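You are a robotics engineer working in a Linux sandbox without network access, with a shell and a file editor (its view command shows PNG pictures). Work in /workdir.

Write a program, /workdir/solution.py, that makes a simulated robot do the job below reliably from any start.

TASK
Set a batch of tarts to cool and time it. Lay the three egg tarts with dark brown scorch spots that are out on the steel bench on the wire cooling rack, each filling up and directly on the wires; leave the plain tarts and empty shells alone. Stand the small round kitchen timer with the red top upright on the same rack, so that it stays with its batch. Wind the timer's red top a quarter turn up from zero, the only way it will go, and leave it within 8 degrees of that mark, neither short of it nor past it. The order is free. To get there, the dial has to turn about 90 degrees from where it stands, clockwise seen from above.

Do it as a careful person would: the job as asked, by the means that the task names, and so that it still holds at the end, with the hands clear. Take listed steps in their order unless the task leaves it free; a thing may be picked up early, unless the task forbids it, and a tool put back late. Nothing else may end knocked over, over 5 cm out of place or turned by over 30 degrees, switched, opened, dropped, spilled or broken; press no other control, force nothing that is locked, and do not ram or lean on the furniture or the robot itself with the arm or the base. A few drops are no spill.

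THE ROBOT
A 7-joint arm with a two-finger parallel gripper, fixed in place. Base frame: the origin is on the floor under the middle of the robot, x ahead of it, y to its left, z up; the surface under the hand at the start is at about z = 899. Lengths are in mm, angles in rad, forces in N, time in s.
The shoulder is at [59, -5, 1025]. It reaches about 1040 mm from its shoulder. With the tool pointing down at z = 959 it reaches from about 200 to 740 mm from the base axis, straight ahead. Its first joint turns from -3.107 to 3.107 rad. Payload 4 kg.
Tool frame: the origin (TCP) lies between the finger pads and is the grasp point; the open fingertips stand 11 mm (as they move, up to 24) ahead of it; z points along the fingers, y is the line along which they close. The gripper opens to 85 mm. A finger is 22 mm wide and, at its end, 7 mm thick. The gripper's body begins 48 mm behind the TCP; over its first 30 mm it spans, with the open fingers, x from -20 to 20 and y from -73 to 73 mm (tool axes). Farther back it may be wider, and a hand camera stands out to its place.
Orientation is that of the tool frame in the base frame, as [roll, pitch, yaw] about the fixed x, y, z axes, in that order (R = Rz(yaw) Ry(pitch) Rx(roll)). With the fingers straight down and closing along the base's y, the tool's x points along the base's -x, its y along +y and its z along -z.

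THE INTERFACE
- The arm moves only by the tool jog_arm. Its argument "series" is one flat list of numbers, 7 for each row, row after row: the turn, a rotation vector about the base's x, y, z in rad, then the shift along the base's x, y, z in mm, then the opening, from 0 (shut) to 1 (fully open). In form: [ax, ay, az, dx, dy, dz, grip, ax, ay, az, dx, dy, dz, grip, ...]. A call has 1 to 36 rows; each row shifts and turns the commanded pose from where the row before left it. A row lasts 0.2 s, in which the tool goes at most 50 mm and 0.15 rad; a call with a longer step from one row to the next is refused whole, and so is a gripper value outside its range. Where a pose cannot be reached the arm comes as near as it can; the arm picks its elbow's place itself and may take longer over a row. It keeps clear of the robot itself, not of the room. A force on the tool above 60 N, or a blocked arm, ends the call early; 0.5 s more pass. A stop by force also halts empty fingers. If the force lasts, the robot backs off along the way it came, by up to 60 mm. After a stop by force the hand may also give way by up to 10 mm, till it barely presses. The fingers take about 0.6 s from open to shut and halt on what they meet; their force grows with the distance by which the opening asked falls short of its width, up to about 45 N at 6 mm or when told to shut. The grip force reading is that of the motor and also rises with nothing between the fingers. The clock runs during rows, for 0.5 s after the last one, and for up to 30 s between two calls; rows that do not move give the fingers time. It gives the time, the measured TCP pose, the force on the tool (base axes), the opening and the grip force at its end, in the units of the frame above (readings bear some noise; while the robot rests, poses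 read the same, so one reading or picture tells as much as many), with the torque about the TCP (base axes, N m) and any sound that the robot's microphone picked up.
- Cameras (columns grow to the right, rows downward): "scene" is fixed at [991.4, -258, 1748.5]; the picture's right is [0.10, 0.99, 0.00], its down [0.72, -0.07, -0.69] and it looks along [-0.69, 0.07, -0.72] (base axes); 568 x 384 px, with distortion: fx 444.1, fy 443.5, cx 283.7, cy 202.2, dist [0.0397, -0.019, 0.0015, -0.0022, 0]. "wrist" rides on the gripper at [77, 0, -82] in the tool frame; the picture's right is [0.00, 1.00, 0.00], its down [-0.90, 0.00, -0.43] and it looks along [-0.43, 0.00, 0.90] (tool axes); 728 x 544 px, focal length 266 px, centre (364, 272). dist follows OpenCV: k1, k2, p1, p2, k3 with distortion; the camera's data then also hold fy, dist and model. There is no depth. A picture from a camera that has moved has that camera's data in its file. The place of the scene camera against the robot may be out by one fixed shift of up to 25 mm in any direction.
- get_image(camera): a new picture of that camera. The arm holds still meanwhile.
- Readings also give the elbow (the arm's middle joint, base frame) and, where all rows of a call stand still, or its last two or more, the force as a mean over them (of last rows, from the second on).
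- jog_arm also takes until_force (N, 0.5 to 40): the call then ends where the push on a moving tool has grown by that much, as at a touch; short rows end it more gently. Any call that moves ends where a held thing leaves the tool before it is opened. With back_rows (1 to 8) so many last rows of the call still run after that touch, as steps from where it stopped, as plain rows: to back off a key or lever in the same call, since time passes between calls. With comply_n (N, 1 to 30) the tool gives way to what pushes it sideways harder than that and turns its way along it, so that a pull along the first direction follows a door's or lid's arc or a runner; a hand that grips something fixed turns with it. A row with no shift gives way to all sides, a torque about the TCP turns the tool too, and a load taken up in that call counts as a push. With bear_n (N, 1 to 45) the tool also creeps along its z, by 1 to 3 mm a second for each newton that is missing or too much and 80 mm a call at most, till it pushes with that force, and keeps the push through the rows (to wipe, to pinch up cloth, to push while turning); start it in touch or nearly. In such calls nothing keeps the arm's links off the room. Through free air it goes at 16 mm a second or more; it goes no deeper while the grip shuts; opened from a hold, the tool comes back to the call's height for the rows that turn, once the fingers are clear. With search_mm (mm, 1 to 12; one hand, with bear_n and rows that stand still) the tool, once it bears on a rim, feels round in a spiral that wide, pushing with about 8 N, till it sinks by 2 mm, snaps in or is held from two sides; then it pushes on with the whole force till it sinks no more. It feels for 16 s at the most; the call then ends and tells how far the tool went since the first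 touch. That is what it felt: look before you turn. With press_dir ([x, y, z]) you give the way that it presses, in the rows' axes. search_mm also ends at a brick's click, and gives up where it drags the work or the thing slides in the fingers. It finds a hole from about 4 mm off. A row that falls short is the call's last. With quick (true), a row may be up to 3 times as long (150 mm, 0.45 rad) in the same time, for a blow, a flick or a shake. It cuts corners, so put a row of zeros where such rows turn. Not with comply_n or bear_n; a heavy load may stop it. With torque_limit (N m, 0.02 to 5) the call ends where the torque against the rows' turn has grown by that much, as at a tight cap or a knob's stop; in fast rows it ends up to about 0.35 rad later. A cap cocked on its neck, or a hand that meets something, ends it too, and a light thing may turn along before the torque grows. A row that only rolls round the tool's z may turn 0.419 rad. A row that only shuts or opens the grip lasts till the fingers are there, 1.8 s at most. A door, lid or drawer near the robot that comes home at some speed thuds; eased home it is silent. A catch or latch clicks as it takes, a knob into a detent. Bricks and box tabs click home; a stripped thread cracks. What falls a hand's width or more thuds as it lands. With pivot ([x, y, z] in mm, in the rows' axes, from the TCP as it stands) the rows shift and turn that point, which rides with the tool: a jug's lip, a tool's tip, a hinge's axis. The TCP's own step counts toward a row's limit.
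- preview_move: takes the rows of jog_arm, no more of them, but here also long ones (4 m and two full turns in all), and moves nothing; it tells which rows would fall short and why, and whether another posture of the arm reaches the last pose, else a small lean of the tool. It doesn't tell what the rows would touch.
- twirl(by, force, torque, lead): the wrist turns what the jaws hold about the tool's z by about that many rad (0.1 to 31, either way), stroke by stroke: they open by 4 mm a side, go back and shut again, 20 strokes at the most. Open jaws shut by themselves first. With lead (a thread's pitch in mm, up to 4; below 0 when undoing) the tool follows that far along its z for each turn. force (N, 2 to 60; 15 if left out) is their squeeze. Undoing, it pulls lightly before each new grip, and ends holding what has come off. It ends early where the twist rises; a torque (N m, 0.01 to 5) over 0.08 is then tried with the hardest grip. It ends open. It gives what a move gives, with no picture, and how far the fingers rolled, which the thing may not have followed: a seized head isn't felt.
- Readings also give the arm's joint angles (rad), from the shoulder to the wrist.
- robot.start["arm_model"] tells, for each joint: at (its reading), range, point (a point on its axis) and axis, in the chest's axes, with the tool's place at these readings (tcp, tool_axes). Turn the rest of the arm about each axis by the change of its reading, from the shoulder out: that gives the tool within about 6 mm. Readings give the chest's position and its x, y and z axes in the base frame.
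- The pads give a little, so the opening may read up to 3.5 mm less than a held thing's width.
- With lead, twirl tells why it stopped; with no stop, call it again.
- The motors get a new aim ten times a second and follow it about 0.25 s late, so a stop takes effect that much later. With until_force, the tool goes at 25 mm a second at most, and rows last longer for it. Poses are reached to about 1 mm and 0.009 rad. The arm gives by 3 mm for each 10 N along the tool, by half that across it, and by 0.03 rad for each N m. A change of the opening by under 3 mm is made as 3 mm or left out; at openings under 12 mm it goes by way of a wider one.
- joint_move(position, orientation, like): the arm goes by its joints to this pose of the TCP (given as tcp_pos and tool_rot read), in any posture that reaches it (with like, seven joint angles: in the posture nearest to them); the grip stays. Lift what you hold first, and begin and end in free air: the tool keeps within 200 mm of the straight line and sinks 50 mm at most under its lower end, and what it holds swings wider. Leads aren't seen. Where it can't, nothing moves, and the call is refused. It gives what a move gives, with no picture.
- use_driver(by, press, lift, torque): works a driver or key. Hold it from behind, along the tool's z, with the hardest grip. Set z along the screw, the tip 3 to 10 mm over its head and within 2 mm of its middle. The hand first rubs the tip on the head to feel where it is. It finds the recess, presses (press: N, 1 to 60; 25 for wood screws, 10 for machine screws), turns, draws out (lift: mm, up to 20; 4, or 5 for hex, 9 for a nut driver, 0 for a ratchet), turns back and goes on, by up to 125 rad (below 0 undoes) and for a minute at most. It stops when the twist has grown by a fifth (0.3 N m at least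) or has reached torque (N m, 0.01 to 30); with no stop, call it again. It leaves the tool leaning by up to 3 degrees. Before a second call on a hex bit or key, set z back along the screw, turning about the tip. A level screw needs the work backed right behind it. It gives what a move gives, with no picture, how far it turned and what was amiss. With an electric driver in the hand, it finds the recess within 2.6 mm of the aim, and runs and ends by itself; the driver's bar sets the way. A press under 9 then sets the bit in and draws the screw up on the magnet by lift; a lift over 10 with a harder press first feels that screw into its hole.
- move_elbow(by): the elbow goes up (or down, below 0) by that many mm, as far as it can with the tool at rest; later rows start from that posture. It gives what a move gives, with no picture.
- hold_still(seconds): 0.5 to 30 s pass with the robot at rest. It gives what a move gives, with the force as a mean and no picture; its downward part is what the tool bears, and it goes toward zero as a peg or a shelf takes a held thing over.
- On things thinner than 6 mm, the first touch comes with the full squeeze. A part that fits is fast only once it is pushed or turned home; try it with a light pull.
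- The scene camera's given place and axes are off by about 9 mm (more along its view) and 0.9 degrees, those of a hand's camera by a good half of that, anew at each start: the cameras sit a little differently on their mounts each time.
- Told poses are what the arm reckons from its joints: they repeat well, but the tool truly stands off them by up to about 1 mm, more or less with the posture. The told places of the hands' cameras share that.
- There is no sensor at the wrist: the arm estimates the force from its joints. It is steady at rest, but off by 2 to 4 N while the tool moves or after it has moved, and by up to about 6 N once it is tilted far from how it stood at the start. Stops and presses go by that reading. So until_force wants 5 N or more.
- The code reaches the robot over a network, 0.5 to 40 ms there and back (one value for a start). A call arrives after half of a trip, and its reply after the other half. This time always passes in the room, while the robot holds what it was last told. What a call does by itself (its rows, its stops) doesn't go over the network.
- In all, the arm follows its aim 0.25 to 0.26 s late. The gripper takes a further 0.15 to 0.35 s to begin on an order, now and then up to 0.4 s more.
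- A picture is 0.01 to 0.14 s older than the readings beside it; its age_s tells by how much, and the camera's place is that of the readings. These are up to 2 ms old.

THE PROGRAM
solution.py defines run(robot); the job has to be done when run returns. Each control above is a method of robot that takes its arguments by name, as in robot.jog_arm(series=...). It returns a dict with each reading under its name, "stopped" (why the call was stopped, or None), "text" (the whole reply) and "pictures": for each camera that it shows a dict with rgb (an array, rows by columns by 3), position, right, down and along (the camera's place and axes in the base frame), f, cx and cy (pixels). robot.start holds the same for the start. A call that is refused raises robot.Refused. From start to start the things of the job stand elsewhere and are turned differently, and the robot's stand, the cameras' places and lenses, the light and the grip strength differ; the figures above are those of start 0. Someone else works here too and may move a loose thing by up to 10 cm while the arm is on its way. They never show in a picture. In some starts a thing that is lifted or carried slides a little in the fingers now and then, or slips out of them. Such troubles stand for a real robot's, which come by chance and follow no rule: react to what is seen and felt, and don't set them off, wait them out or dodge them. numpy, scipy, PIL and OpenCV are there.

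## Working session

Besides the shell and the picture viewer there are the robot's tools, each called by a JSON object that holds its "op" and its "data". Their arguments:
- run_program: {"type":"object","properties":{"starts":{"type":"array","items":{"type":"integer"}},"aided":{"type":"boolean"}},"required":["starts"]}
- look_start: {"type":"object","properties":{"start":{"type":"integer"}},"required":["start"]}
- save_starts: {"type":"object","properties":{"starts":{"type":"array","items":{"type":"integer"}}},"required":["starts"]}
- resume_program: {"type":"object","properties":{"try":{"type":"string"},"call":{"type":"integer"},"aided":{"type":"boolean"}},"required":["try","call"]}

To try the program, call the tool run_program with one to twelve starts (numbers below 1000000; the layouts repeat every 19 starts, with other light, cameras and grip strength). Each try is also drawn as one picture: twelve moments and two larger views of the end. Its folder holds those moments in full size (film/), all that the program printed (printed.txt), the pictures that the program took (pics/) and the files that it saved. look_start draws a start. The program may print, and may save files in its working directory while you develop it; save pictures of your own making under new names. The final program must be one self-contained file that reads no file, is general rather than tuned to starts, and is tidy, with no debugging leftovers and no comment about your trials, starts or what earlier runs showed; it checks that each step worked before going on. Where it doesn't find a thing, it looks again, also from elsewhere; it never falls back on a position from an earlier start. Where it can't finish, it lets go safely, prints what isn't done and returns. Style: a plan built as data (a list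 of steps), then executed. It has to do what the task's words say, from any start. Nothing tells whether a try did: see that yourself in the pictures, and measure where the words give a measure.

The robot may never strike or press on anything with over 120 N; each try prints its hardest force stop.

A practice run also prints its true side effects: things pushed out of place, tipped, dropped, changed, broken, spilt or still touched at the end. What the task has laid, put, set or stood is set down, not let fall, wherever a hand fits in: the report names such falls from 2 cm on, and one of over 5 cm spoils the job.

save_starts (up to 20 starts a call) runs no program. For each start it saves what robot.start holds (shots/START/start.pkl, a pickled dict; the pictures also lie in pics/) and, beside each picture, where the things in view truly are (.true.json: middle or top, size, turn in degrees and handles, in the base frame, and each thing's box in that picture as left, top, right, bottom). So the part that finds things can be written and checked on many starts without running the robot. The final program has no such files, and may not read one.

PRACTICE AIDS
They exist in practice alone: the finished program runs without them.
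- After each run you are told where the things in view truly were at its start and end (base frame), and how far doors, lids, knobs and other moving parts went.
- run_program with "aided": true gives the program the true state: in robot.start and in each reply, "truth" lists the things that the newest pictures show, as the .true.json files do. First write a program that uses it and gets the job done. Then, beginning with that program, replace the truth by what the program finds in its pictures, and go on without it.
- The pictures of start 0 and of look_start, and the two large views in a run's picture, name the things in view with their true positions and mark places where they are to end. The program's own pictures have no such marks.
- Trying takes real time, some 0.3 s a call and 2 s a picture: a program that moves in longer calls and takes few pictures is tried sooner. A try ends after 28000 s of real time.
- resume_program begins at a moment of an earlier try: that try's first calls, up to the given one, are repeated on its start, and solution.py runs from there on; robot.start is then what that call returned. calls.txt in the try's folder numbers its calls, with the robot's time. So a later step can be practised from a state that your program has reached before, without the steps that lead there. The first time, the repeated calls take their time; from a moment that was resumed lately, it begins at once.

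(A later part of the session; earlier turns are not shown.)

View /workdir/dev/wr0.png

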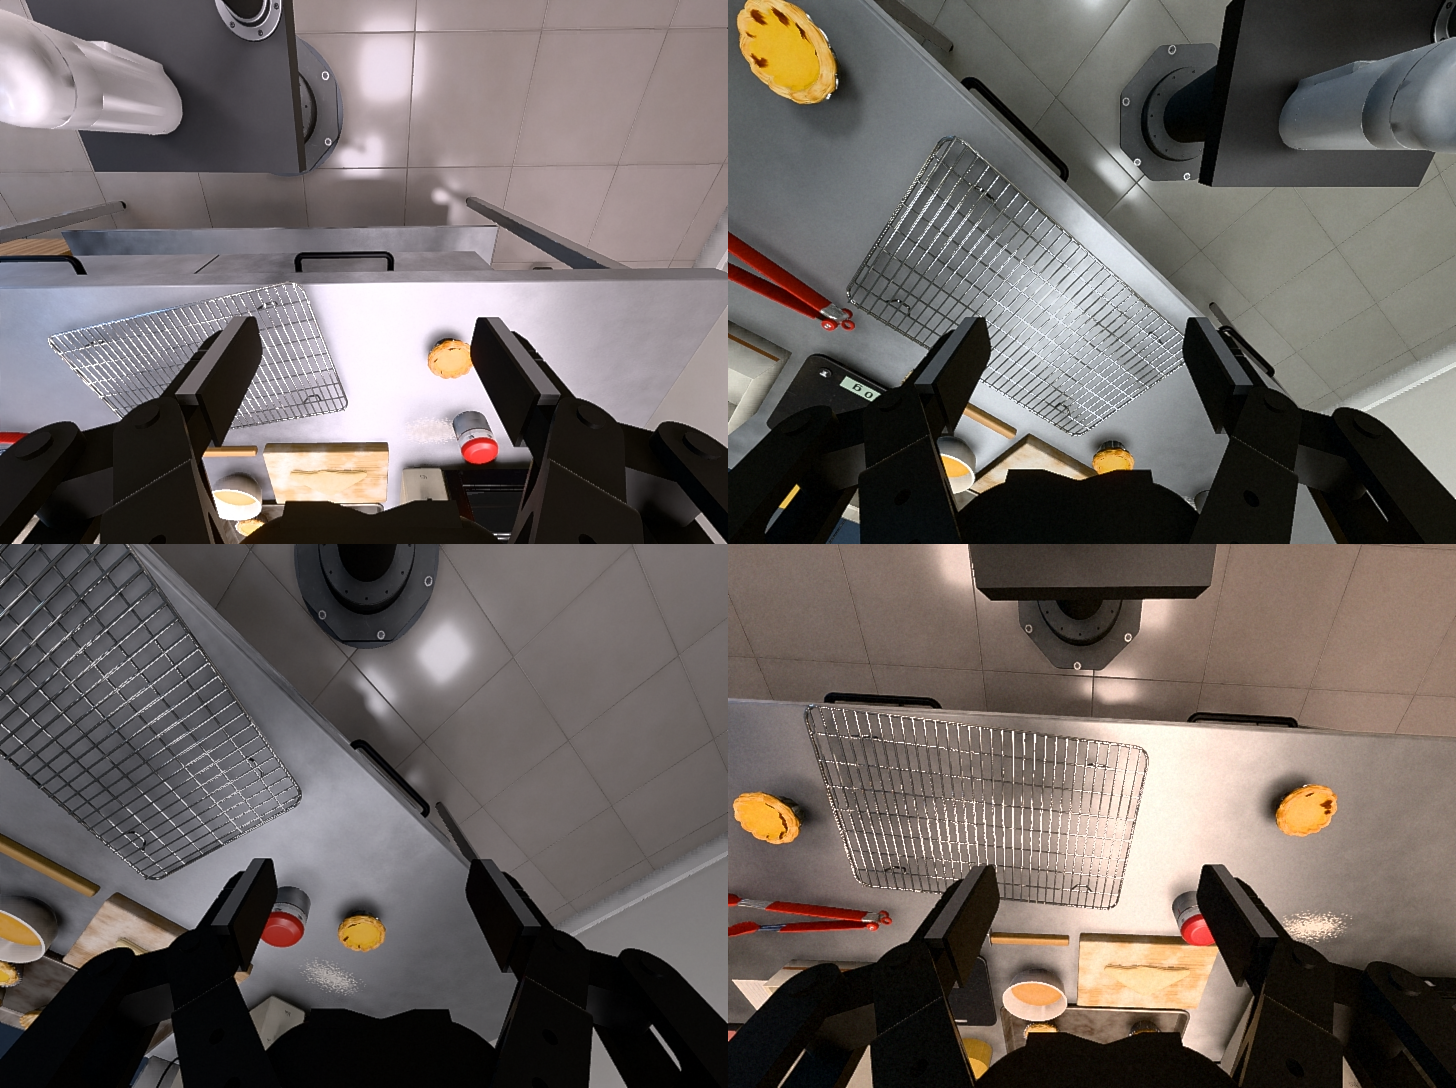

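View /workdir/dev/wr1.png

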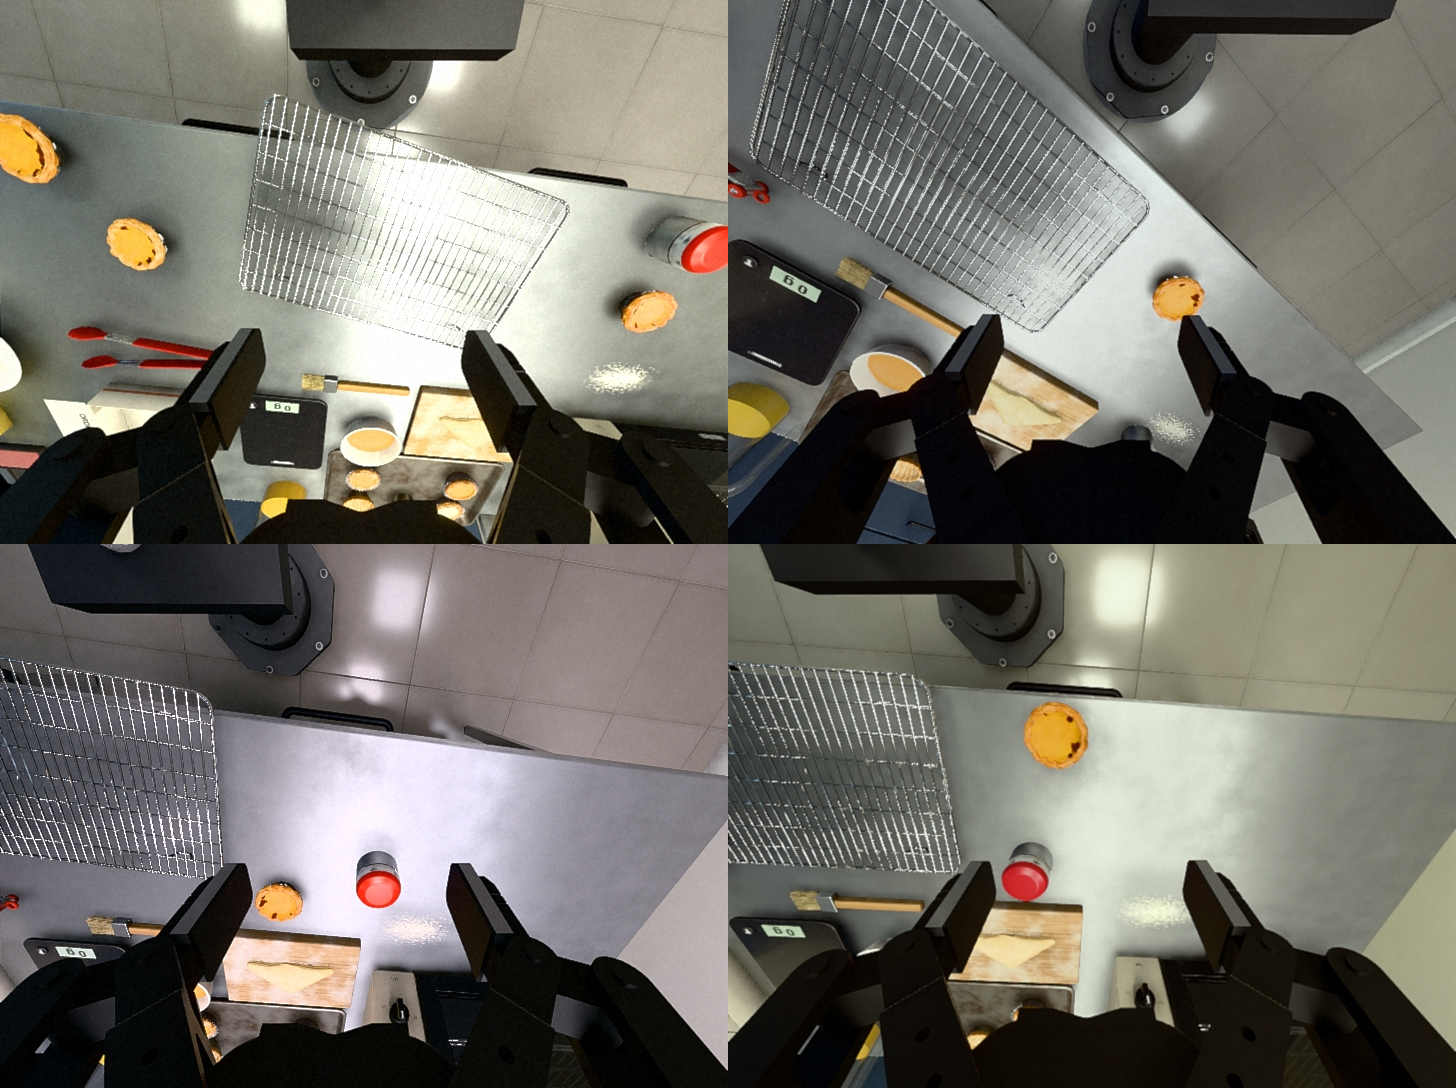

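```bash
cd /workdir; cat > dev/xlib.py <<'E'
import numpy as np, pickle, json
from scipy.spatial.transform import Rotation as Rot
def frame(yaw, tilt=0.0):
    c,s=np.cos(yaw),np.sin(yaw)
    x=np.array([np.cos(tilt)*c,np.cos(tilt)*s,np.sin(tilt)]); z=np.array([np.sin(tilt)*c,np.sin(tilt)*s,-np.cos(tilt)])
    return np.column_stack([x,np.cross(z,x),z])
class A:
    def __init__(s,robot):
        s.r=robot; s.grip=1.0; s.log=[]; s.take(robot.start,'start')
    def take(s,d,tag=''):
        s.d=d
        if 'tcp_pos' in d:
            s.p=np.array(d['tcp_pos']); s.R=Rot.from_euler('xyz',d['tool_rot']).as_matrix()
        if 'truth' in d: s.truth=d['truth']
        s.log.append((tag,d))
        print(tag,'t',d.get('t'),'p',d.get('tcp_pos'),'F',d.get('contact_force'),'M',d.get('moment'),'gap',d.get('finger_gap'),'gf',d.get('grasp_force'),'stop',d.get('stopped'),list(d.get('pictures',{})))
        return d
    def move(s,p,R=None,step=40,astep=0.12,tag='move',**kw):
        R=s.R if R is None else R
        dp=np.array(p,float)-s.p; dr=Rot.from_matrix(R@s.R.T).as_rotvec()
        n=int(max(1,np.ceil(np.linalg.norm(dp)/step),np.ceil(np.linalg.norm(dr)/astep)))
        row=[float(v) for v in np.r_[dr/n,dp/n,s.grip]]
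        while n>0:
            k=min(n,36); n-=k
            d=s.take(s.r.jog_arm(series=row*k,**kw),tag)
        return d
    def setgrip(s,mm,n=2):
        s.grip=mm/85.
        return s.take(s.r.jog_arm(series=[0,0,0,0,0,0,s.grip]*n),'grip %.1f'%mm)
    def jm(s,p,R):
        az=np.arctan2(p[1],p[0]-60)
        return s.take(s.r.joint_move(position=[float(v) for v in p],orientation=[float(v) for v in Rot.from_matrix(R).as_euler('xyz')],like=[float(az),0.3,0,1.3,0,1.5,0]),'jm')
    def pic(s,cam='wrist'):
        return s.take(s.r.get_image(camera=cam),'pic')
    def things(s,name):
        t=s.truth
        if isinstance(t,dict): t=t['things']
        return [x for x in t if x['name']==name and 'centre' in x]
    def save(s):
        pickle.dump(s.log,open('log.pkl','wb'))
E
cat dev/xlib.py - > solution.py <<'E'
def run(robot):
    a=A(robot)
    print(robot.start.keys()); print(robot.start['truth'])
    T=np.array(a.things('kitchen timer')[0]['centre']); z0=a.things('kitchen timer')[0]['foot_top_z'][0]
    tarts=[np.array(t['centre']) for t in a.things('portuguese egg tart')]
    az=np.arctan2(T[1],T[0]-60)
    d=a.jm([T[0]-100,T[1],z0+250],frame(az)); print(d['text'])
    d=a.move([T[0],T[1],z0+150],frame(az)); print(d['text'])
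    d=a.pic(); print(d['text']); print(d.keys())
    a.move([T[0],T[1],z0+90],frame(az)); a.pic()
    a.move([T[0]-60*np.cos(az),T[1]-60*np.sin(az),z0+90],frame(az,0.9)); a.pic(); a.pic('scene')
    a.move([T[0],T[1],z0+90],frame(az))
    a.move([T[0],T[1],z0+58],frame(az),step=10); a.pic()
    for g in (70,64,61,58,55,52):
        a.setgrip(g)
    a.pic()
    for k in range(6):
        a.move(a.p,frame(az-(k+1)*np.pi/12),astep=0.07,tag='turn')
        a.pic(); print(a.things('dial'),a.things('kitchen timer'))
    a.setgrip(85)
    a.move([T[0],T[1],z0+120]); a.pic(); print(a.things('dial'),a.things('kitchen timer'))
    P=tarts[2]; az=np.arctan2(P[1],P[0]-60)
    a.move([P[0],P[1],z0+120],frame(az)); a.pic()
    P=np.array(a.things('portuguese egg tart')[-1]['centre']); print(a.things('portuguese egg tart'))
    a.move([P[0]-60*np.cos(az),P[1]-60*np.sin(az),z0+70],frame(az,1.0)); a.pic()
    a.move([P[0],P[1],z0+70],frame(az)); a.pic()
    a.move([P[0],P[1],z0+25],frame(az),step=10); a.pic()
    for g in (79,76,73,70,67):
        a.setgrip(g)
    a.pic()
    a.move(a.p+[0,0,25],step=10); a.pic(); print(a.things('portuguese egg tart'))
    a.move(a.p-[0,0,25],step=10)
    a.setgrip(85)
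    a.move([P[0],P[1],z0+120]); a.pic(); a.pic('scene');print(a.things('dial'),a.things('kitchen timer'))
    a.save()
E
```

```text
(no output)
```

{"op": "run_program", "data": {"starts": [9], "aided": true}}

```text
start 9: the program ran to its end; ended at 58 s after 54 calls; force stops 0; side effects: none; picture: runs/002_start9/film.png
truly, at the start (base frame, mm): portuguese egg tart middle [10.0, -538.0, 908.0], turned -116.0 degrees; cooling rack top [280.0, -281.0, 911.0], turned -129.0 degrees; portuguese egg tart middle [67.0, -633.0, 908.0], turned 61.0 degrees; portuguese egg tart middle [545.0, 59.0, 908.0], turned 31.0 degrees; kitchen timer middle [566.0, -137.0, 910.0], turned -121.0 degrees; dial middle [566.0, -137.0, 941.0], turned to 0.0 degrees (shut 0.0, open 355.0); cooling rack middle [280.0, -281.0, 902.0], turned -129.0 degrees; pastry brush middle [454.0, -392.0, 900.0], turned -129.0 degrees; fork-crimped curry puff middle [662.0, -252.0, 926.0], turned -129.0 degrees; floured pastry board middle [661.0, -253.0, 904.0], turned -129.0 degrees; egg wash bowl middle [570.0, -430.0, 916.0], turned -129.0 degrees; mini oven temperature dial middle [797.0, -82.0, 1086.0], turned to 0.0 degrees (shut 0.0, open 270.0); mini oven timer dial middle [797.0, -82.0, 987.0], turned to 0.0 degrees (shut 0.0, open 270.0); pastry tool drawer middle [552.0, -69.0, 751.0], slid to 0.0 (shut 0.0, open 350.0); kitchen scale tare button middle [383.0, -575.0, 912.0], slid to -0.0 (shut 0.0, open 2.0)
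truly, at the end (base frame, mm): portuguese egg tart middle [10.0, -538.0, 908.0], turned -116.0 degrees; cooling rack top [280.0, -281.0, 911.0], turned -129.0 degrees; portuguese egg tart middle [67.0, -633.0, 908.0], turned 61.0 degrees; portuguese egg tart middle [546.0, 59.0, 908.0], turned 31.0 degrees; kitchen timer middle [565.0, -137.0, 910.0], turned 162.0 degrees; dial middle [565.0, -137.0, 941.0], turned to 10.0 degrees (shut 0.0, open 355.0); mini oven timer dial middle [797.0, -82.0, 987.0], turned to 0.0 degrees (shut 0.0, open 270.0); pastry tool drawer middle [552.0, -69.0, 751.0], slid to 0.0 (shut 0.0, open 350.0); mini oven temperature dial middle [797.0, -82.0, 1086.0], turned to 0.0 degrees (shut 0.0, open 270.0); fork-crimped curry puff middle [662.0, -252.0, 926.0], turned -129.0 degrees; floured pastry board middle [661.0, -253.0, 904.0], turned -129.0 degrees; mini oven door middle [946.0, 80.0, 1036.0], turned to -0.0 degrees (shut 0.0, open 88.0); cooling rack middle [280.0, -281.0, 902.0], turned -129.0 degrees
truly, parts that move: dial turns from 0 (shut) to 355 (open) degrees: 0 at the start, 0 to 12.7 on the way, 10 at the end; mini oven temperature dial turns from 0 (shut) to 270 (open) degrees: 0 at the start, 0 to 0 on the way, 0 at the end; mini oven timer dial turns from 0 (shut) to 270 (open) degrees: 0 at the start, 0 to 0 on the way, 0 at the end; pastry tool drawer slides from 0 (shut) to 350 (open) mm: 0 at the start, 0 to 0 on the way, 0 at the end; kitchen scale tare button slides from 0 (shut) to 2 (open) mm: -0 at the start, -0 to -0 on the way, -0 at the end; mini oven door turns from 0 (shut) to 88 (open) degrees: -0 at the start, -0 to -0 on the way, -0 at the end
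, -3.6] M [0.25, -0.39, -0.01] gap 85.3 gf 0.0 stop None []
pic t None p None F None M None gap None gf None stop None ['wrist']
move t 45.1 p [544.5, 59.1, 963.7] F [-0.6, 0.1, -1.2] M [0.16, -0.25, 0.16] gap 85.3 gf 0.0 stop None []
pic t None p None F None M None gap None gf None stop None ['wrist']
move t 46.7 p [544.8, 58.6, 917.3] F [0.3, 1.7, -0.5] M [-0.26, -0.1, 0.09] gap 85.3 gf 0.1 stop None []
pic t None p None F None M None gap None gf None stop None ['wrist']
grip 79.0 t 48.1 p [544.7, 58.8, 918.5] F [0.0, 1.1, -0.3] M [-0.16, -0.13, 0.07] gap 79.2 gf 0.0 stop None []
grip 76.0 t 49.0 p [544.7, 58.8, 918.4] F [0.1, 1.0, -0.3] M [-0.14, -0.12, 0.08] gap 76.4 gf 0.2 stop None []
grip 73.0 t 50.5 p [544.7, 58.8, 918.5] F [0.2, 1.0, -0.3] M [-0.14, -0.1, 0.05] gap 73.3 gf 0.0 stop None []
grip 70.0 t 51.9 p [544.7, 58.8, 918.6] F [0.2, 1.0, 0.0] M [-0.14, -0.12, 0.05] gap 70.3 gf 0.2 stop None []
grip 67.0 t 53.2 p [544.8, 58.9, 918.3] F [0.4, 0.2, -0.6] M [-0.04, -0.05, 0.03] gap 66.8 gf 1.3 stop None []
pic t None p None F None M None gap None gf None stop None ['wrist']
move t 54.4 p [545.0, 59.1, 943.0] F [-0.4, 0.5, -3.6] M [-0.06, -0.14, -0.05] gap 66.8 gf 1.0 stop None []
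pic t None p None F None M None gap None gf None stop None ['wrist']
[{'name': 'portuguese egg tart', 'centre': [10.0, -538.0, 908.0], 'size': [73.0, 73.0, 31.0], 'yaw': -116.0, 'tilt': 0, 'foot_top_z': [893.0, 924.0]}, {'name': 'portuguese egg tart', 'centre': [67.0, -633.0, 908.0], 'size': [73.0, 73.0, 31.0], 'yaw': 61.0, 'tilt': 0, 'foot_top_z': [893.0, 924.0]}, {'name': 'portuguese egg tart', 'centre': [545.0, 59.0, 933.0], 'size': [72.0, 72.0, 31.0], 'yaw': 31.0, 'tilt': 0, 'foot_top_z': [918.0, 949.0]}]
move t 55.6 p [544.9, 58.4, 917.4] F [0.1, 1.1, -0.3] M [-0.05, 0.04, 0.14] gap 66.8 gf 0.9 stop None []
grip 85.0 t 56.9 p [545.8, 58.8, 917.6] F [-0.9, 1.4, -0.5] M [-0.17, -0.14, 0.15] gap 85.3 gf 0.1 stop None []
move t 58.2 p [544.5, 59.2, 1014.1] F [0.0, 0.7, -1.3] M [-0.08, -0.05, 0.05] gap 85.3 gf 0.2 stop None []
pic t None p None F None M None gap None gf None stop None ['wrist']
pic t None p None F None M None gap None gf None stop None ['scene']
[{'name': 'dial', 'centre': [565.0, -137.0, 941.0], 'moves': 'turns', 'axis': [0.0, 0.0, -1.0], 'pivot': [565.0, -137.0, 932.0], 'now': 10.0, 'shut_open': [0.0, 355.0]}] [{'name': 'kitchen timer', 'centre': [565.0, -137.0, 910.0], 'size': [62.0, 62.0, 34.0], 'yaw': 162.0, 'tilt': 0, 'foot_top_z': [893.0, 928.0]}]
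```

```bash
cd /workdir; ls runs/002_start9 runs/002_start9/pics | tr '\n' ' '; grep -v '^pic' runs/002_start9/printed.txt | cut -c1-330 | sed -n 3,70p
```

```text
runs/002_start9: calls.txt film film.png log.pkl pics printed.txt solution.py  runs/002_start9/pics: 000_scene.json 000_scene.png 000_wrist.json 000_wrist.png 004_wrist.json 004_wrist.png 006_wrist.json 006_wrist.png 008_wrist.json 008_wrist.png 009_scene.json 009_scene.png 012_wrist.json 012_wrist.png 021_wrist.json 021_wrist.png 023_wrist.json 023_wrist.png 025_wrist.json 025_wrist.png 027_wrist.json 027_wrist.png 030_wrist.json 030_wrist.png 032_wrist.json 032_wrist.png 034_wrist.json 034_wrist.png 038_wrist.json 038_wrist.png 040_wrist.json 040_wrist.png 043_wrist.json 043_wrist.png 045_wrist.json 045_wrist.png 047_wrist.json 047_wrist.png 055_wrist.json 055_wrist.png 057_wrist.json 057_wrist.png 061_wrist.json 061_wrist.png 063_scene.json 063_scene.png [{'name': 'portuguese egg tart', 'centre': [10.0, -538.0, 908.0], 'size': [73.0, 73.0, 31.0], 'yaw': -116.0, 'tilt': 0, 'foot_top_z': [893.0, 924.0]}, {'name': 'cooling rack', 'top': [280.0, -281.0, 911.0], 'size': [380.0, 240.0], 'yaw': -129.0}, {'name': 'portuguese egg tart', 'centre': [67.0, -633.0, 908.0], 'size': [73.0, 73.
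jm t 8.2 p [466.0, -136.7, 1143.5] F [-0.3, 0.2, 0.1] M [-0.06, -0.11, 0.12] gap 85.3 gf 0.0 stop None []
t: 8.2
tcp_pos: [466.0, -136.7, 1143.5]
tool_rot: [-3.14, 0.0, -0.264]
contact_force: [-0.3, 0.2, 0.1]
moment: [-0.06, -0.11, 0.12]
finger_gap: 85.3
grasp_force: 0.0
joint angles: [-0.354, 0.278, -0.037, 1.218, 0.009, 1.646, 0.056]
elbow: [165.8, -44.9, 1428.9]
chest position: [-0.1, -0.1, 1024.7]
chest axes: [[1.0, 0.0, 0.0], [0.0, 1.0, 0.0], [0.0, 0.0, 1.0]]
move t 9.5 p [565.9, -137.4, 1042.2] F [-0.1, 0.3, -1.5] M [-0.03, -0.06, 0.12] gap 85.3 gf 0.1 stop None []
t: 9.5
tcp_pos: [565.9, -137.4, 1042.2]
tool_rot: [3.141, 0.004, -0.265]
contact_force: [-0.1, 0.3, -1.5]
moment: [-0.03, -0.06, 0.12]
finger_gap: 85.3
grasp_force: 0.1
joint angles: [-0.288, 0.532, -0.037, 1.154, 0.019, 1.459, -0.01]
elbow: [262.8, -66.0, 1387.9]
joints allow a turn about the tool's z of: [3.665, -3.665]
chest position: [-0.1, -0.1, 1024.7]
chest axes: [[1.0, 0.0, 0.0], [0.0, 1.0, 0.0], [0.0, 0.0, 1.0]]
taken
dict_keys(['stopped', 'text', 'taken', 'truth', 'pictures'])
move t 10.5 p [566.0, -136.8, 983.6] F [-1.2, -0.1, -0.8] M [0.2, -0.27, -0.01] gap 85.3 gf 0.2 stop None []
move t 12.8 p [508.2, -122.1, 982.5] F [0.9, -0.4, -3.9] M [0.12, -0.37, -0.12] gap 85.3 gf 0.0 stop None []
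move t 15.2 p [566.5, -137.0, 984.0] F [-0.6, 0.9, 0.5] M [-0.1, -0.28, 0.06] gap 85.3 gf 0.0 stop None []
move t 16.5 p [566.0, -136.9, 950.0] F [0.8, 0.9, -0.6] M [-0.12, 0.01, 0.1] gap 85.3 gf 0.0 stop None []
grip 70.0 t 17.9 p [566.0, -136.9, 950.2] F [0.2, 1.1, -0.7] M [-0.17, 0.02, 0.07] gap 69.9 gf 0.0 stop None []
grip 64.0 t 19.2 p [566.0, -136.9, 950.3] F [0.1, 1.1, -0.7] M [-0.17, 0.01, 0.08] gap 64.0 gf 0.0 stop None []
grip 61.0 t 20.6 p [566.0, -137.0, 950.3] F [-0.1, 1.0, -0.6] M [-0.27, -0.03, 0.06] gap 61.9 gf 2.2 stop None []
grip 58.0 t 22.0 p [566.0, -137.0, 950.4] F [-0.2, 1.1, -0.7] M [-0.2, -0.07, 0.06] gap 61.9 gf 18.2 stop None []
grip 55.0 t 22.9 p [566.0, -137.0, 950.5] F [0.0, 1.3, -0.5] M [-0.23, -0.01, 0.07] gap 61.9 gf 29.6 stop None []
grip 52.0 t 24.3 p [566.1, -137.0, 950.5] F [-0.2, 1.1, -0.7] M [-0.18, -0.04, 0.05] gap 61.9 gf 37.6 stop None []
turn t 25.7 p [565.7, -136.8, 951.1] F [-0.1, 0.0, -0.3] M [0.04, -0.16, 0.05] gap 61.9 gf 37.3 stop None []
[{'name': 'dial', 'centre': [565.0, -137.0, 941.0], 'moves': 'turns', 'axis': [-0.01, 0.0, -1.0], 'pivot': [565.0, -137.0, 933.0], 'now': 3.7, 'shut_open': [0.0, 355.0]}] [{'name': 'kitchen timer', 'centre': [565.0, -137.0, 911.0], 'size': [62.0, 62.0, 34.0], 'yaw': -131.0, 'tilt': 0, 'foot_top_z': [893.0, 928.0]}]
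turn t 27.1 p [565.5, -136.7, 951.2] F [-0.2, 0.5, -2.2] M [0.03, -0.11, 0.13] gap 61.9 gf 37.5 stop None []
[{'name': 'dial', 'centre': [565.0, -137.0, 941.0], 'moves': 'turns', 'axis': [-0.01, 0.0, -1.0], 'pivot': [565.0, -137.0, 933.0], 'now': 6.3, 'shut_open': [0.0, 355.0]}] [{'name': 'kitchen timer', 'centre': [565.0, -137.0, 911.0], 'size': [62.0, 62.0, 34.0], 'yaw': -145.0, 'tilt': 1, 'foot_top_z': [893.0, 928.0]}]
turn t 28.5 p [566.2, -137.1, 950.8] F [0.0, 1.2, -0.2] M [-0.22, -0.15, 0.18] gap 61.9 gf 37.4 stop None []
[{'name': 'dial', 'centre': [566.0, -137.0, 941.0], 'moves': 'turns', 'axis': [0.0, 0.0, -1.0], 'pivot': [566.0, -137.0, 933.0], 'now': 8.2, 'shut_open': [0.0, 355.0]}] [{'name': 'kitchen timer', 'centre': [566.0, -137.0, 910.0], 'size': [62.0, 62.0, 34.0], 'yaw': -157.0, 'tilt': 0, 'foot_top_z': [893.0, 928.0]}]
turn t 29.9 p [565.9, -137.1, 950.9] F [0.6, 0.9, -0.6] M [0.0, 0.12, 0.0] gap 61.9 gf 37.3 stop None []
[{'name': 'dial', 'centre': [565.0, -137.0, 941.0], 'moves': 'turns', 'axis': [-0.01, 0.0, -1.0], 'pivot': [565.0, -137.0, 933.0], 'now': 10.4, 'shut_open': [0.0, 355.0]}] [{'name': 'kitchen timer', 'centre': [565.0, -137.0, 911.0], 'size': [62.0, 62.0, 34.0], 'yaw': -170.0, 'tilt': 0, 'foot_top_z': [893.0, 928.0]}]
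turn t 31.3 p [565.7, -136.6, 951.0] F [-0.1, 2.1, -0.2] M [-0.23, -0.1, 0.03] gap 61.9 gf 37.1 stop None []
[{'name': 'dial', 'centre': [565.0, -137.0, 941.0], 'moves': 'turns', 'axis': [-0.01, 0.0, -1.0], 'pivot': [565.0, -137.0, 933.0], 'now': 11.5, 'shut_open': [0.0, 355.0]}] [{'name': 'kitchen timer', 'centre': [565.0, -137.0, 911.0], 'size': [62.0, 62.0, 34.0], 'yaw': 176.0, 'tilt': 0, 'foot_top_z': [893.0, 928.0]}]
turn t 32.6 p [566.5, -136.9, 950.9] F [-0.4, 1.1, -0.4] M [-0.08, -0.2, 0.06] gap 61.9 gf 37.4 stop None []
[{'name': 'dial', 'centre': [566.0, -137.0, 941.0], 'moves': 'turns', 'axis': [0.0, 0.01, -1.0], 'pivot': [566.0, -137.0, 933.0], 'now': 12.7, 'shut_open': [0.0, 355.0]}] [{'name': 'kitchen timer', 'centre': [566.0, -137.0, 911.0], 'size': [62.0, 62.0, 34.0], 'yaw': 162.0, 'tilt': 0, 'foot_top_z': [893.0, 928.0]}]
grip 85.0 t 34.0 p [566.0, -137.4, 950.7] F [0.1, 0.4, -1.0] M [0.01, -0.05, 0.02] gap 85.3 gf 0.0 stop None []
move t 35.0 p [565.8, -136.1, 1012.8] F [-0.1, 2.2, -1.1] M [-0.35, -0.06, 0.1] gap 85.3 gf 0.1 stop None []
[{'name': 'dial', 'centre': [565.0, -137.0, 941.0], 'moves': 'turns', 'axis': [0.0, 0.0, -1.0], 'pivot': [565.0, -137.0, 932.0], 'now': 12.3, 'shut_open': [0.0, 355.0]}] [{'name': 'kitchen timer', 'centre': [565.0, -137.0, 910.0], 'size': [62.0, 62.0, 34.0], 'yaw': 162.0, 'tilt': 0, 'foot_top_z': [893.0, 928.0]}]
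move t 39.1 p [545.1, 59.4, 1012.9] F [-0.5, 1.1, 0.0] M [-0.24, -0.13, 0.12] gap 85.3 gf 0.0 stop None []
[{'name': 'portuguese egg tart', 'centre': [10.0, -538.0, 908.0], 'size': [73.0, 73.0, 31.0], 'yaw': -116.0, 'tilt': 0, 'foot_top_z': [893.0, 924.0]}, {'name': 'portuguese egg tart', 'centre': [67.0, -633.0, 908.0], 'size': [73.0, 73.0, 31.0], 'yaw': 61.0, 'tilt': 0, 'foot_top_z': [893.0, 924.0]}, {'name': 'portuguese egg tart',
move t 42.2 p [492.6, 52.5, 968.6] F [1.5, 1.2, -3.6] M [0.25, -0.39, -0.01] gap 85.3 gf 0.0 stop None []
move t 45.1 p [544.5, 59.1, 963.7] F [-0.6, 0.1, -1.2] M [0.16, -0.25, 0.16] gap 85.3 gf 0.0 stop None []
move t 46.7 p [544.8, 58.6, 917.3] F [0.3, 1.7, -0.5] M [-0.26, -0.1, 0.09] gap 85.3 gf 0.1 stop None []
grip 79.0 t 48.1 p [544.7, 58.8, 918.5] F [0.0, 1.1, -0.3] M [-0.16, -0.13, 0.07] gap 79.2 gf 0.0 stop None []
grip 76.0 t 49.0 p [544.7, 58.8, 918.4] F [0.1, 1.0, -0.3] M [-0.14, -0.12, 0.08] gap 76.4 gf 0.2 stop None []
grip 73.0 t 50.5 p [544.7, 58.8, 918.5] F [0.2, 1.0, -0.3] M [-0.14, -0.1, 0.05] gap 73.3 gf 0.0 stop None []
grip 70.0 t 51.9 p [544.7, 58.8, 918.6] F [0.2, 1.0, 0.0] M [-0.14, -0.12, 0.05] gap 70.3 gf 0.2 stop None []
grip 67.0 t 53.2 p [544.8, 58.9, 918.3] F [0.4, 0.2, -0.6] M [-0.04, -0.05, 0.03] gap 66.8 gf 1.3 stop None []
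move t 54.4 p [545.0, 59.1, 943.0] F [-0.4, 0.5, -3.6] M [-0.06, -0.14, -0.05] gap 66.8 gf 1.0 stop None []
[{'name': 'portuguese egg tart', 'centre': [10.0, -538.0, 908.0], 'size': [73.0, 73.0, 31.0], 'yaw': -116.0, 'tilt': 0, 'foot_top_z': [893.0, 924.0]}, {'name': 'portuguese egg tart', 'centre': [67.0, -633.0, 908.0], 'size': [73.0, 73.0, 31.0], 'yaw': 61.0, 'tilt': 0, 'foot_top_z': [893.0, 924.0]}, {'name': 'portuguese egg tart',
move t 55.6 p [544.9, 58.4, 917.4] F [0.1, 1.1, -0.3] M [-0.05, 0.04, 0.14] gap 66.8 gf 0.9 stop None []
grip 85.0 t 56.9 p [545.8, 58.8, 917.6] F [-0.9, 1.4, -0.5] M [-0.17, -0.14, 0.15] gap 85.3 gf 0.1 stop None []
move t 58.2 p [544.5, 59.2, 1014.1] F [0.0, 0.7, -1.3] M [-0.08, -0.05, 0.05] gap 85.3 gf 0.2 stop None []
```

```bash
cd /workdir; cat > dev/mos.py <<'E'
import sys
from PIL import Image
out,cols,sc=sys.argv[1],int(sys.argv[2]),float(sys.argv[3]); fs=sys.argv[4:]
ims=[]
for f in fs:
    crop=None
    if ':' in f: f,c=f.split(':'); crop=tuple(int(v) for v in c.split(','))
    im=Image.open(f).convert('RGB')
    if crop: im=im.crop(crop)
    ims.append(im.resize((int(im.width*sc),int(im.height*sc)),Image.LANCZOS))
w=max(i.width for i in ims);h=max(i.height for i in ims)
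M=Image.new('RGB',(w*cols,h*((len(ims)+cols-1)//cols)))
for k,i in enumerate(ims): M.paste(i,((k%cols)*w,(k//cols)*h))
M.save(out)
E
P=runs/002_start9/pics; python3 dev/mos.py dev/m.png 2 1 $P/006_wrist.png $P/008_wrist.png $P/021_wrist.png $P/043_wrist.png $P/045_wrist.png $P/055_wrist.png
```

```text
(no output)
```

View /workdir/dev/m.png

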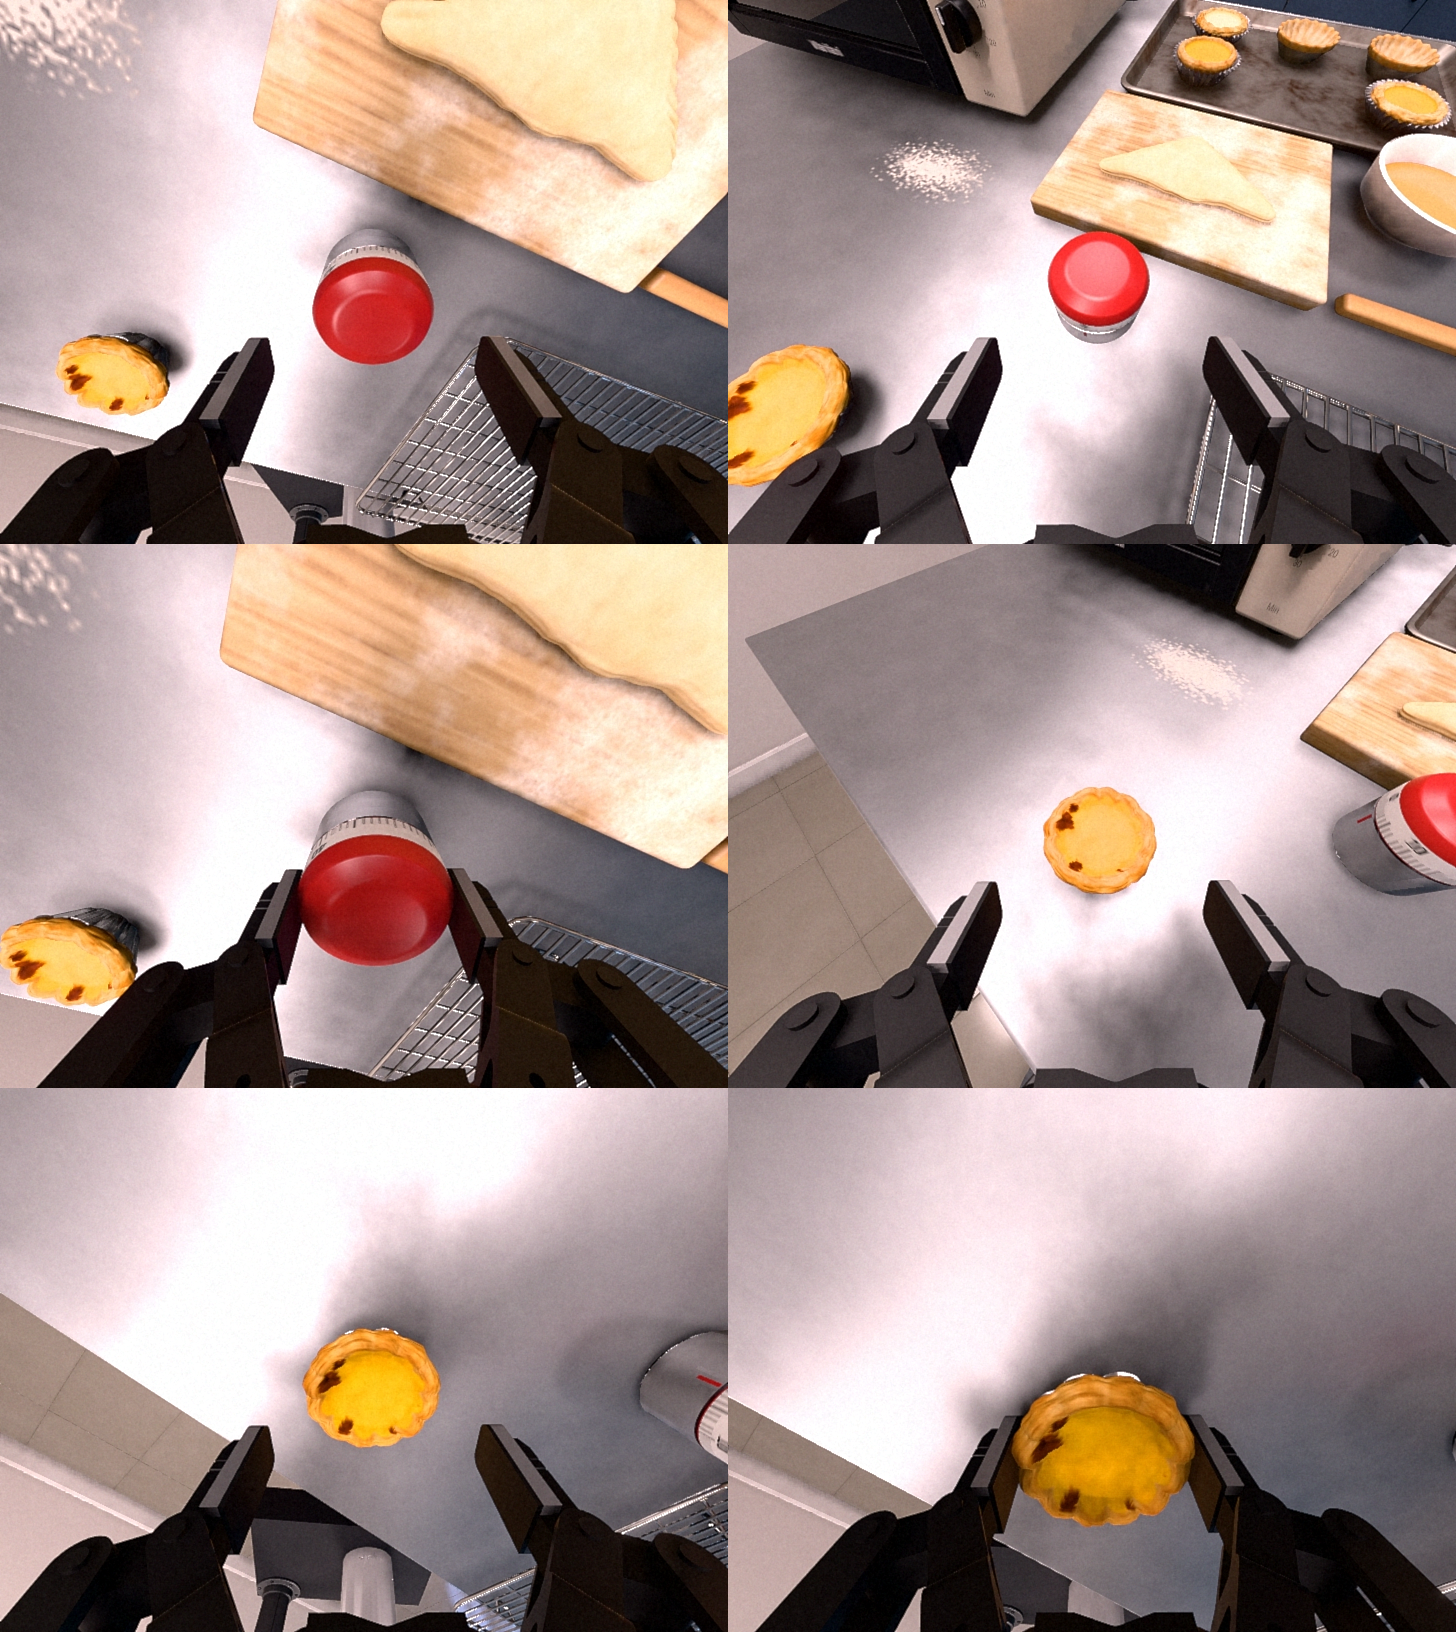

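```bash
cd /workdir; sed -i "s/^        print(tag,'t'/        if 't' in d: print(tag,'t'/" dev/xlib.py; cat dev/xlib.py - > solution.py <<'E'
def dial(a):
    a.pic(); print('   DIAL',a.things('dial')[0]['now'],[ (t['centre'],t['yaw'],t['tilt']) for t in a.things('kitchen timer')+a.things('cooling rack')])
def run(robot):
    a=A(robot)
    T=np.array(a.things('kitchen timer')[0]['centre']); z0=a.things('kitchen timer')[0]['foot_top_z'][0]
    tarts=[np.array(t['centre']) for t in a.things('portuguese egg tart')]
    K=a.things('cooling rack')[0]; C=np.array(K['centre']); y=np.radians(K['yaw']); u=np.array([np.cos(y),np.sin(y),0]); v=np.array([-u[1],u[0],0])
    if v@C<0: v=-v
    az=np.arctan2(T[1],T[0]-60); e=np.array([np.cos(az),np.sin(az),0])
    t=np.radians(45); R=frame(az,t)
    a.jm([60+420*e[0],420*e[1],z0+260],frame(az,0.44)); a.pic()
    G=np.array([T[0],T[1],z0+36])
    a.move(G-R[:,2]*200,R); a.pic()
    a.move(G-R[:,2]*80,R); a.pic(); a.pic('scene')
    a.move(G,R,step=10,until_force=8); a.pic(); a.pic('scene')
    a.setgrip(55)
    a.move(a.p+[0,0,32],step=10); dial(a)
    D=C+v*55; D[2]=z0+36+32
    a.move(a.p-e*250)
    az2=np.arctan2(D[1],D[0]-60)
    d=a.move(D,frame(az2,t)); print(d['text'])
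    a.move(D-[0,0,20],step=3,until_force=6); dial(a)
    a.setgrip(85)
    a.move(a.p+[0,0,70]); dial(a)
    D=np.array(a.things('kitchen timer')[0]['centre'],float); D[2]=z0+18
    for k in range(-2,3):
        w=az2+k*np.radians(72); ew=np.array([np.cos(w),np.sin(w),0])
        d=a.move(D+ew*55+[0,0,85],frame(w,-0.15)); a.pic(); print(d['joint angles'])
    w=az2+np.radians(45)
    a.move(D+[0,0,100],frame(w)); a.pic()
    a.move(D+[0,0,58],frame(w),step=10); a.setgrip(50); dial(a)
    a.take(robot.jog_arm(series=[0,0,0,0,0,0,a.grip]*4,bear_n=15),'bear'); dial(a)
    for k in range(3):
        a.take(robot.jog_arm(series=[0,0,-np.pi/6/6,0,0,0,a.grip]*6,bear_n=15),'wind'); print(a.d['tool_rot']); dial(a)
    a.setgrip(85); dial(a)
    a.move(D+[0,0,100]); dial(a)
    for k in range(-2,3):
        w=az2+k*np.radians(72); ew=np.array([np.cos(w),np.sin(w),0])
        d=a.move(D+ew*55+[0,0,85],frame(w,-0.15)); dial(a)
    P=tarts[2]; az=np.arctan2(P[1],P[0]-60)
    a.move([P[0],P[1],z0+120],frame(az)); a.pic()
    a.move([P[0],P[1],z0+25],frame(az),step=10); a.pic()
    for g in (72,68.5,65,61.5):
        a.setgrip(g); print(robot.hold_still(seconds=1)['grasp_force'])
    a.setgrip(85)
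    a.move([P[0],P[1],z0+120]); dial(a)
    a.save()
E
```

```text
(no output)
```

{"op": "run_program", "data": {"starts": [7], "aided": true}}

```text
start 7: the program ran to its end; ended at 99 s after 72 calls; force stops 0; side effects: none; picture: runs/003_start7/film.png
truly, at the start (base frame, mm): portuguese egg tart middle [224.0, -648.0, 911.0], turned -70.0 degrees; cooling rack top [372.0, -365.0, 914.0], turned -129.0 degrees; portuguese egg tart middle [60.0, -703.0, 911.0], turned -73.0 degrees; portuguese egg tart middle [524.0, -86.0, 911.0], turned 58.0 degrees; kitchen timer middle [854.0, -114.0, 913.0], turned -172.0 degrees; dial middle [854.0, -114.0, 943.0], turned to 0.0 degrees (shut 0.0, open 355.0); cooling rack middle [372.0, -365.0, 905.0], turned -129.0 degrees; pastry brush middle [545.0, -477.0, 903.0], turned -129.0 degrees; fork-crimped curry puff middle [755.0, -340.0, 928.0], turned -129.0 degrees; floured pastry board middle [754.0, -341.0, 907.0], turned -129.0 degrees
truly, at the end (base frame, mm): portuguese egg tart middle [224.0, -648.0, 911.0], turned -70.0 degrees; cooling rack top [372.0, -365.0, 914.0], turned -129.0 degrees; portuguese egg tart middle [60.0, -703.0, 911.0], turned -73.0 degrees; portuguese egg tart middle [524.0, -86.0, 911.0], turned 58.0 degrees; kitchen timer middle [417.0, -402.0, 931.0], turned 144.0 degrees; dial middle [417.0, -402.0, 961.0], turned to 81.2 degrees (shut 0.0, open 355.0); cooling rack middle [372.0, -365.0, 905.0], turned -129.0 degrees; fork-crimped curry puff middle [755.0, -340.0, 928.0], turned -129.0 degrees; floured pastry board middle [754.0, -341.0, 907.0], turned -129.0 degrees; pastry brush middle [545.0, -477.0, 903.0], turned -129.0 degrees
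truly, parts that move: dial turns from 0 (shut) to 355 (open) degrees: 0 at the start, 0 to 85.2 on the way, 81.2 at the end; pastry tool drawer slides from 0 (shut) to 350 (open) mm: 0 at the start, 0 to 0 on the way, 0 at the end; mini oven door turns from 0 (shut) to 88 (open) degrees: -0 at the start, -0 to -0 on the way, -0 at the end; mini oven temperature dial turns from 0 (shut) to 270 (open) degrees: 0 at the start, 0 to 0 on the way, 0 at the end; mini oven timer dial turns from 0 (shut) to 270 (open) degrees: 0 at the start, 0 to 0 on the way, -0 at the end; kitchen scale tare button slides from 0 (shut) to 2 (open) mm: -0 at the start, -0 to -0 on the way, -0 at the end
402.0, 931.0], 144.0, 0), ([372.0, -365.0, 905.0], -129.0, 0)]
grip 85.0 t 62.3 p [417.3, -402.2, 971.7] F [-1.4, -0.9, 0.3] M [0.05, -0.15, 0.03] gap 85.2 gf 0.0 stop None []
   DIAL 84.9 [([417.0, -402.0, 931.0], 144.0, 0), ([372.0, -365.0, 905.0], -129.0, 0)]
move t 63.3 p [414.5, -399.6, 1003.9] F [-0.3, -0.4, -1.2] M [0.0, 0.07, 0.0] gap 85.2 gf 0.1 stop None []
   DIAL 84.8 [([417.0, -402.0, 931.0], 144.0, 0), ([372.0, -365.0, 905.0], -129.0, 0)]
move t 66.8 p [362.9, -389.1, 999.4] F [0.0, -0.5, 0.2] M [0.01, 0.13, -0.04] gap 85.2 gf 0.0 stop None []
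   DIAL 84.4 [([417.0, -402.0, 931.0], 144.0, 0), ([372.0, -365.0, 905.0], -129.0, 0)]
move t 69.6 p [387.9, -448.6, 1000.0] F [-0.6, 0.6, -0.6] M [-0.19, 0.06, 0.01] gap 85.2 gf 0.1 stop None []
   DIAL 84.1 [([417.0, -402.0, 931.0], 144.0, 0), ([372.0, -365.0, 905.0], -129.0, 0)]
move t 72.4 p [452.6, -441.7, 998.5] F [-1.3, 0.2, -0.4] M [-0.14, 0.01, 0.0] gap 85.2 gf 0.2 stop None []
   DIAL 83.9 [([417.0, -402.0, 931.0], 144.0, 0), ([372.0, -365.0, 905.0], -129.0, 0)]
move t 75.2 p [467.2, -378.9, 998.5] F [-1.0, -1.3, 0.3] M [0.09, 0.02, -0.01] gap 85.2 gf 0.1 stop None []
   DIAL 83.6 [([417.0, -402.0, 931.0], 144.0, 0), ([372.0, -365.0, 905.0], -129.0, 0)]
move t 77.9 p [410.6, -345.8, 998.7] F [0.4, 0.0, 0.1] M [0.02, 0.14, 0.06] gap 85.2 gf 0.0 stop None []
   DIAL 83.3 [([417.0, -402.0, 931.0], 144.0, 0), ([372.0, -365.0, 905.0], -129.0, 0)]
move t 81.7 p [524.3, -86.8, 1016.4] F [-1.4, -1.4, -0.3] M [0.11, -0.05, 0.04] gap 85.2 gf 0.1 stop None []
move t 84.3 p [524.0, -86.2, 921.3] F [-0.9, 0.5, 1.1] M [-0.02, -0.06, 0.07] gap 85.2 gf 0.0 stop None []
grip 72.0 t 85.7 p [524.1, -86.3, 921.5] F [-1.2, 0.6, 1.0] M [-0.03, -0.09, 0.08] gap 72.3 gf 0.0 stop None []
0.0
grip 68.5 t 88.6 p [524.1, -86.2, 921.8] F [-1.1, 0.5, 1.9] M [-0.02, -0.08, 0.05] gap 68.7 gf 1.2 stop None []
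0.7
grip 65.0 t 91.5 p [524.1, -86.2, 922.2] F [-1.4, 0.6, 2.8] M [-0.06, -0.09, 0.05] gap 66.0 gf 2.0 stop None []
1.4
grip 61.5 t 95.0 p [523.8, -86.1, 921.5] F [-0.7, -0.1, 0.5] M [0.0, 0.01, 0.03] gap 63.3 gf 3.8 stop stopped in row 2: the held thing left the tool; the commanded pose is now the measured one []
3.2
grip 85.0 t 97.9 p [524.0, -86.1, 921.6] F [-0.3, 0.0, 0.0] M [-0.05, -0.01, 0.06] gap 85.2 gf 0.1 stop None []
move t 99.2 p [523.6, -85.9, 1016.4] F [-0.6, 0.0, -0.8] M [-0.07, -0.05, 0.01] gap 85.2 gf 0.1 stop None []
   DIAL 81.2 [([417.0, -402.0, 931.0], 144.0, 0), ([372.0, -365.0, 905.0], -129.0, 0)]
```

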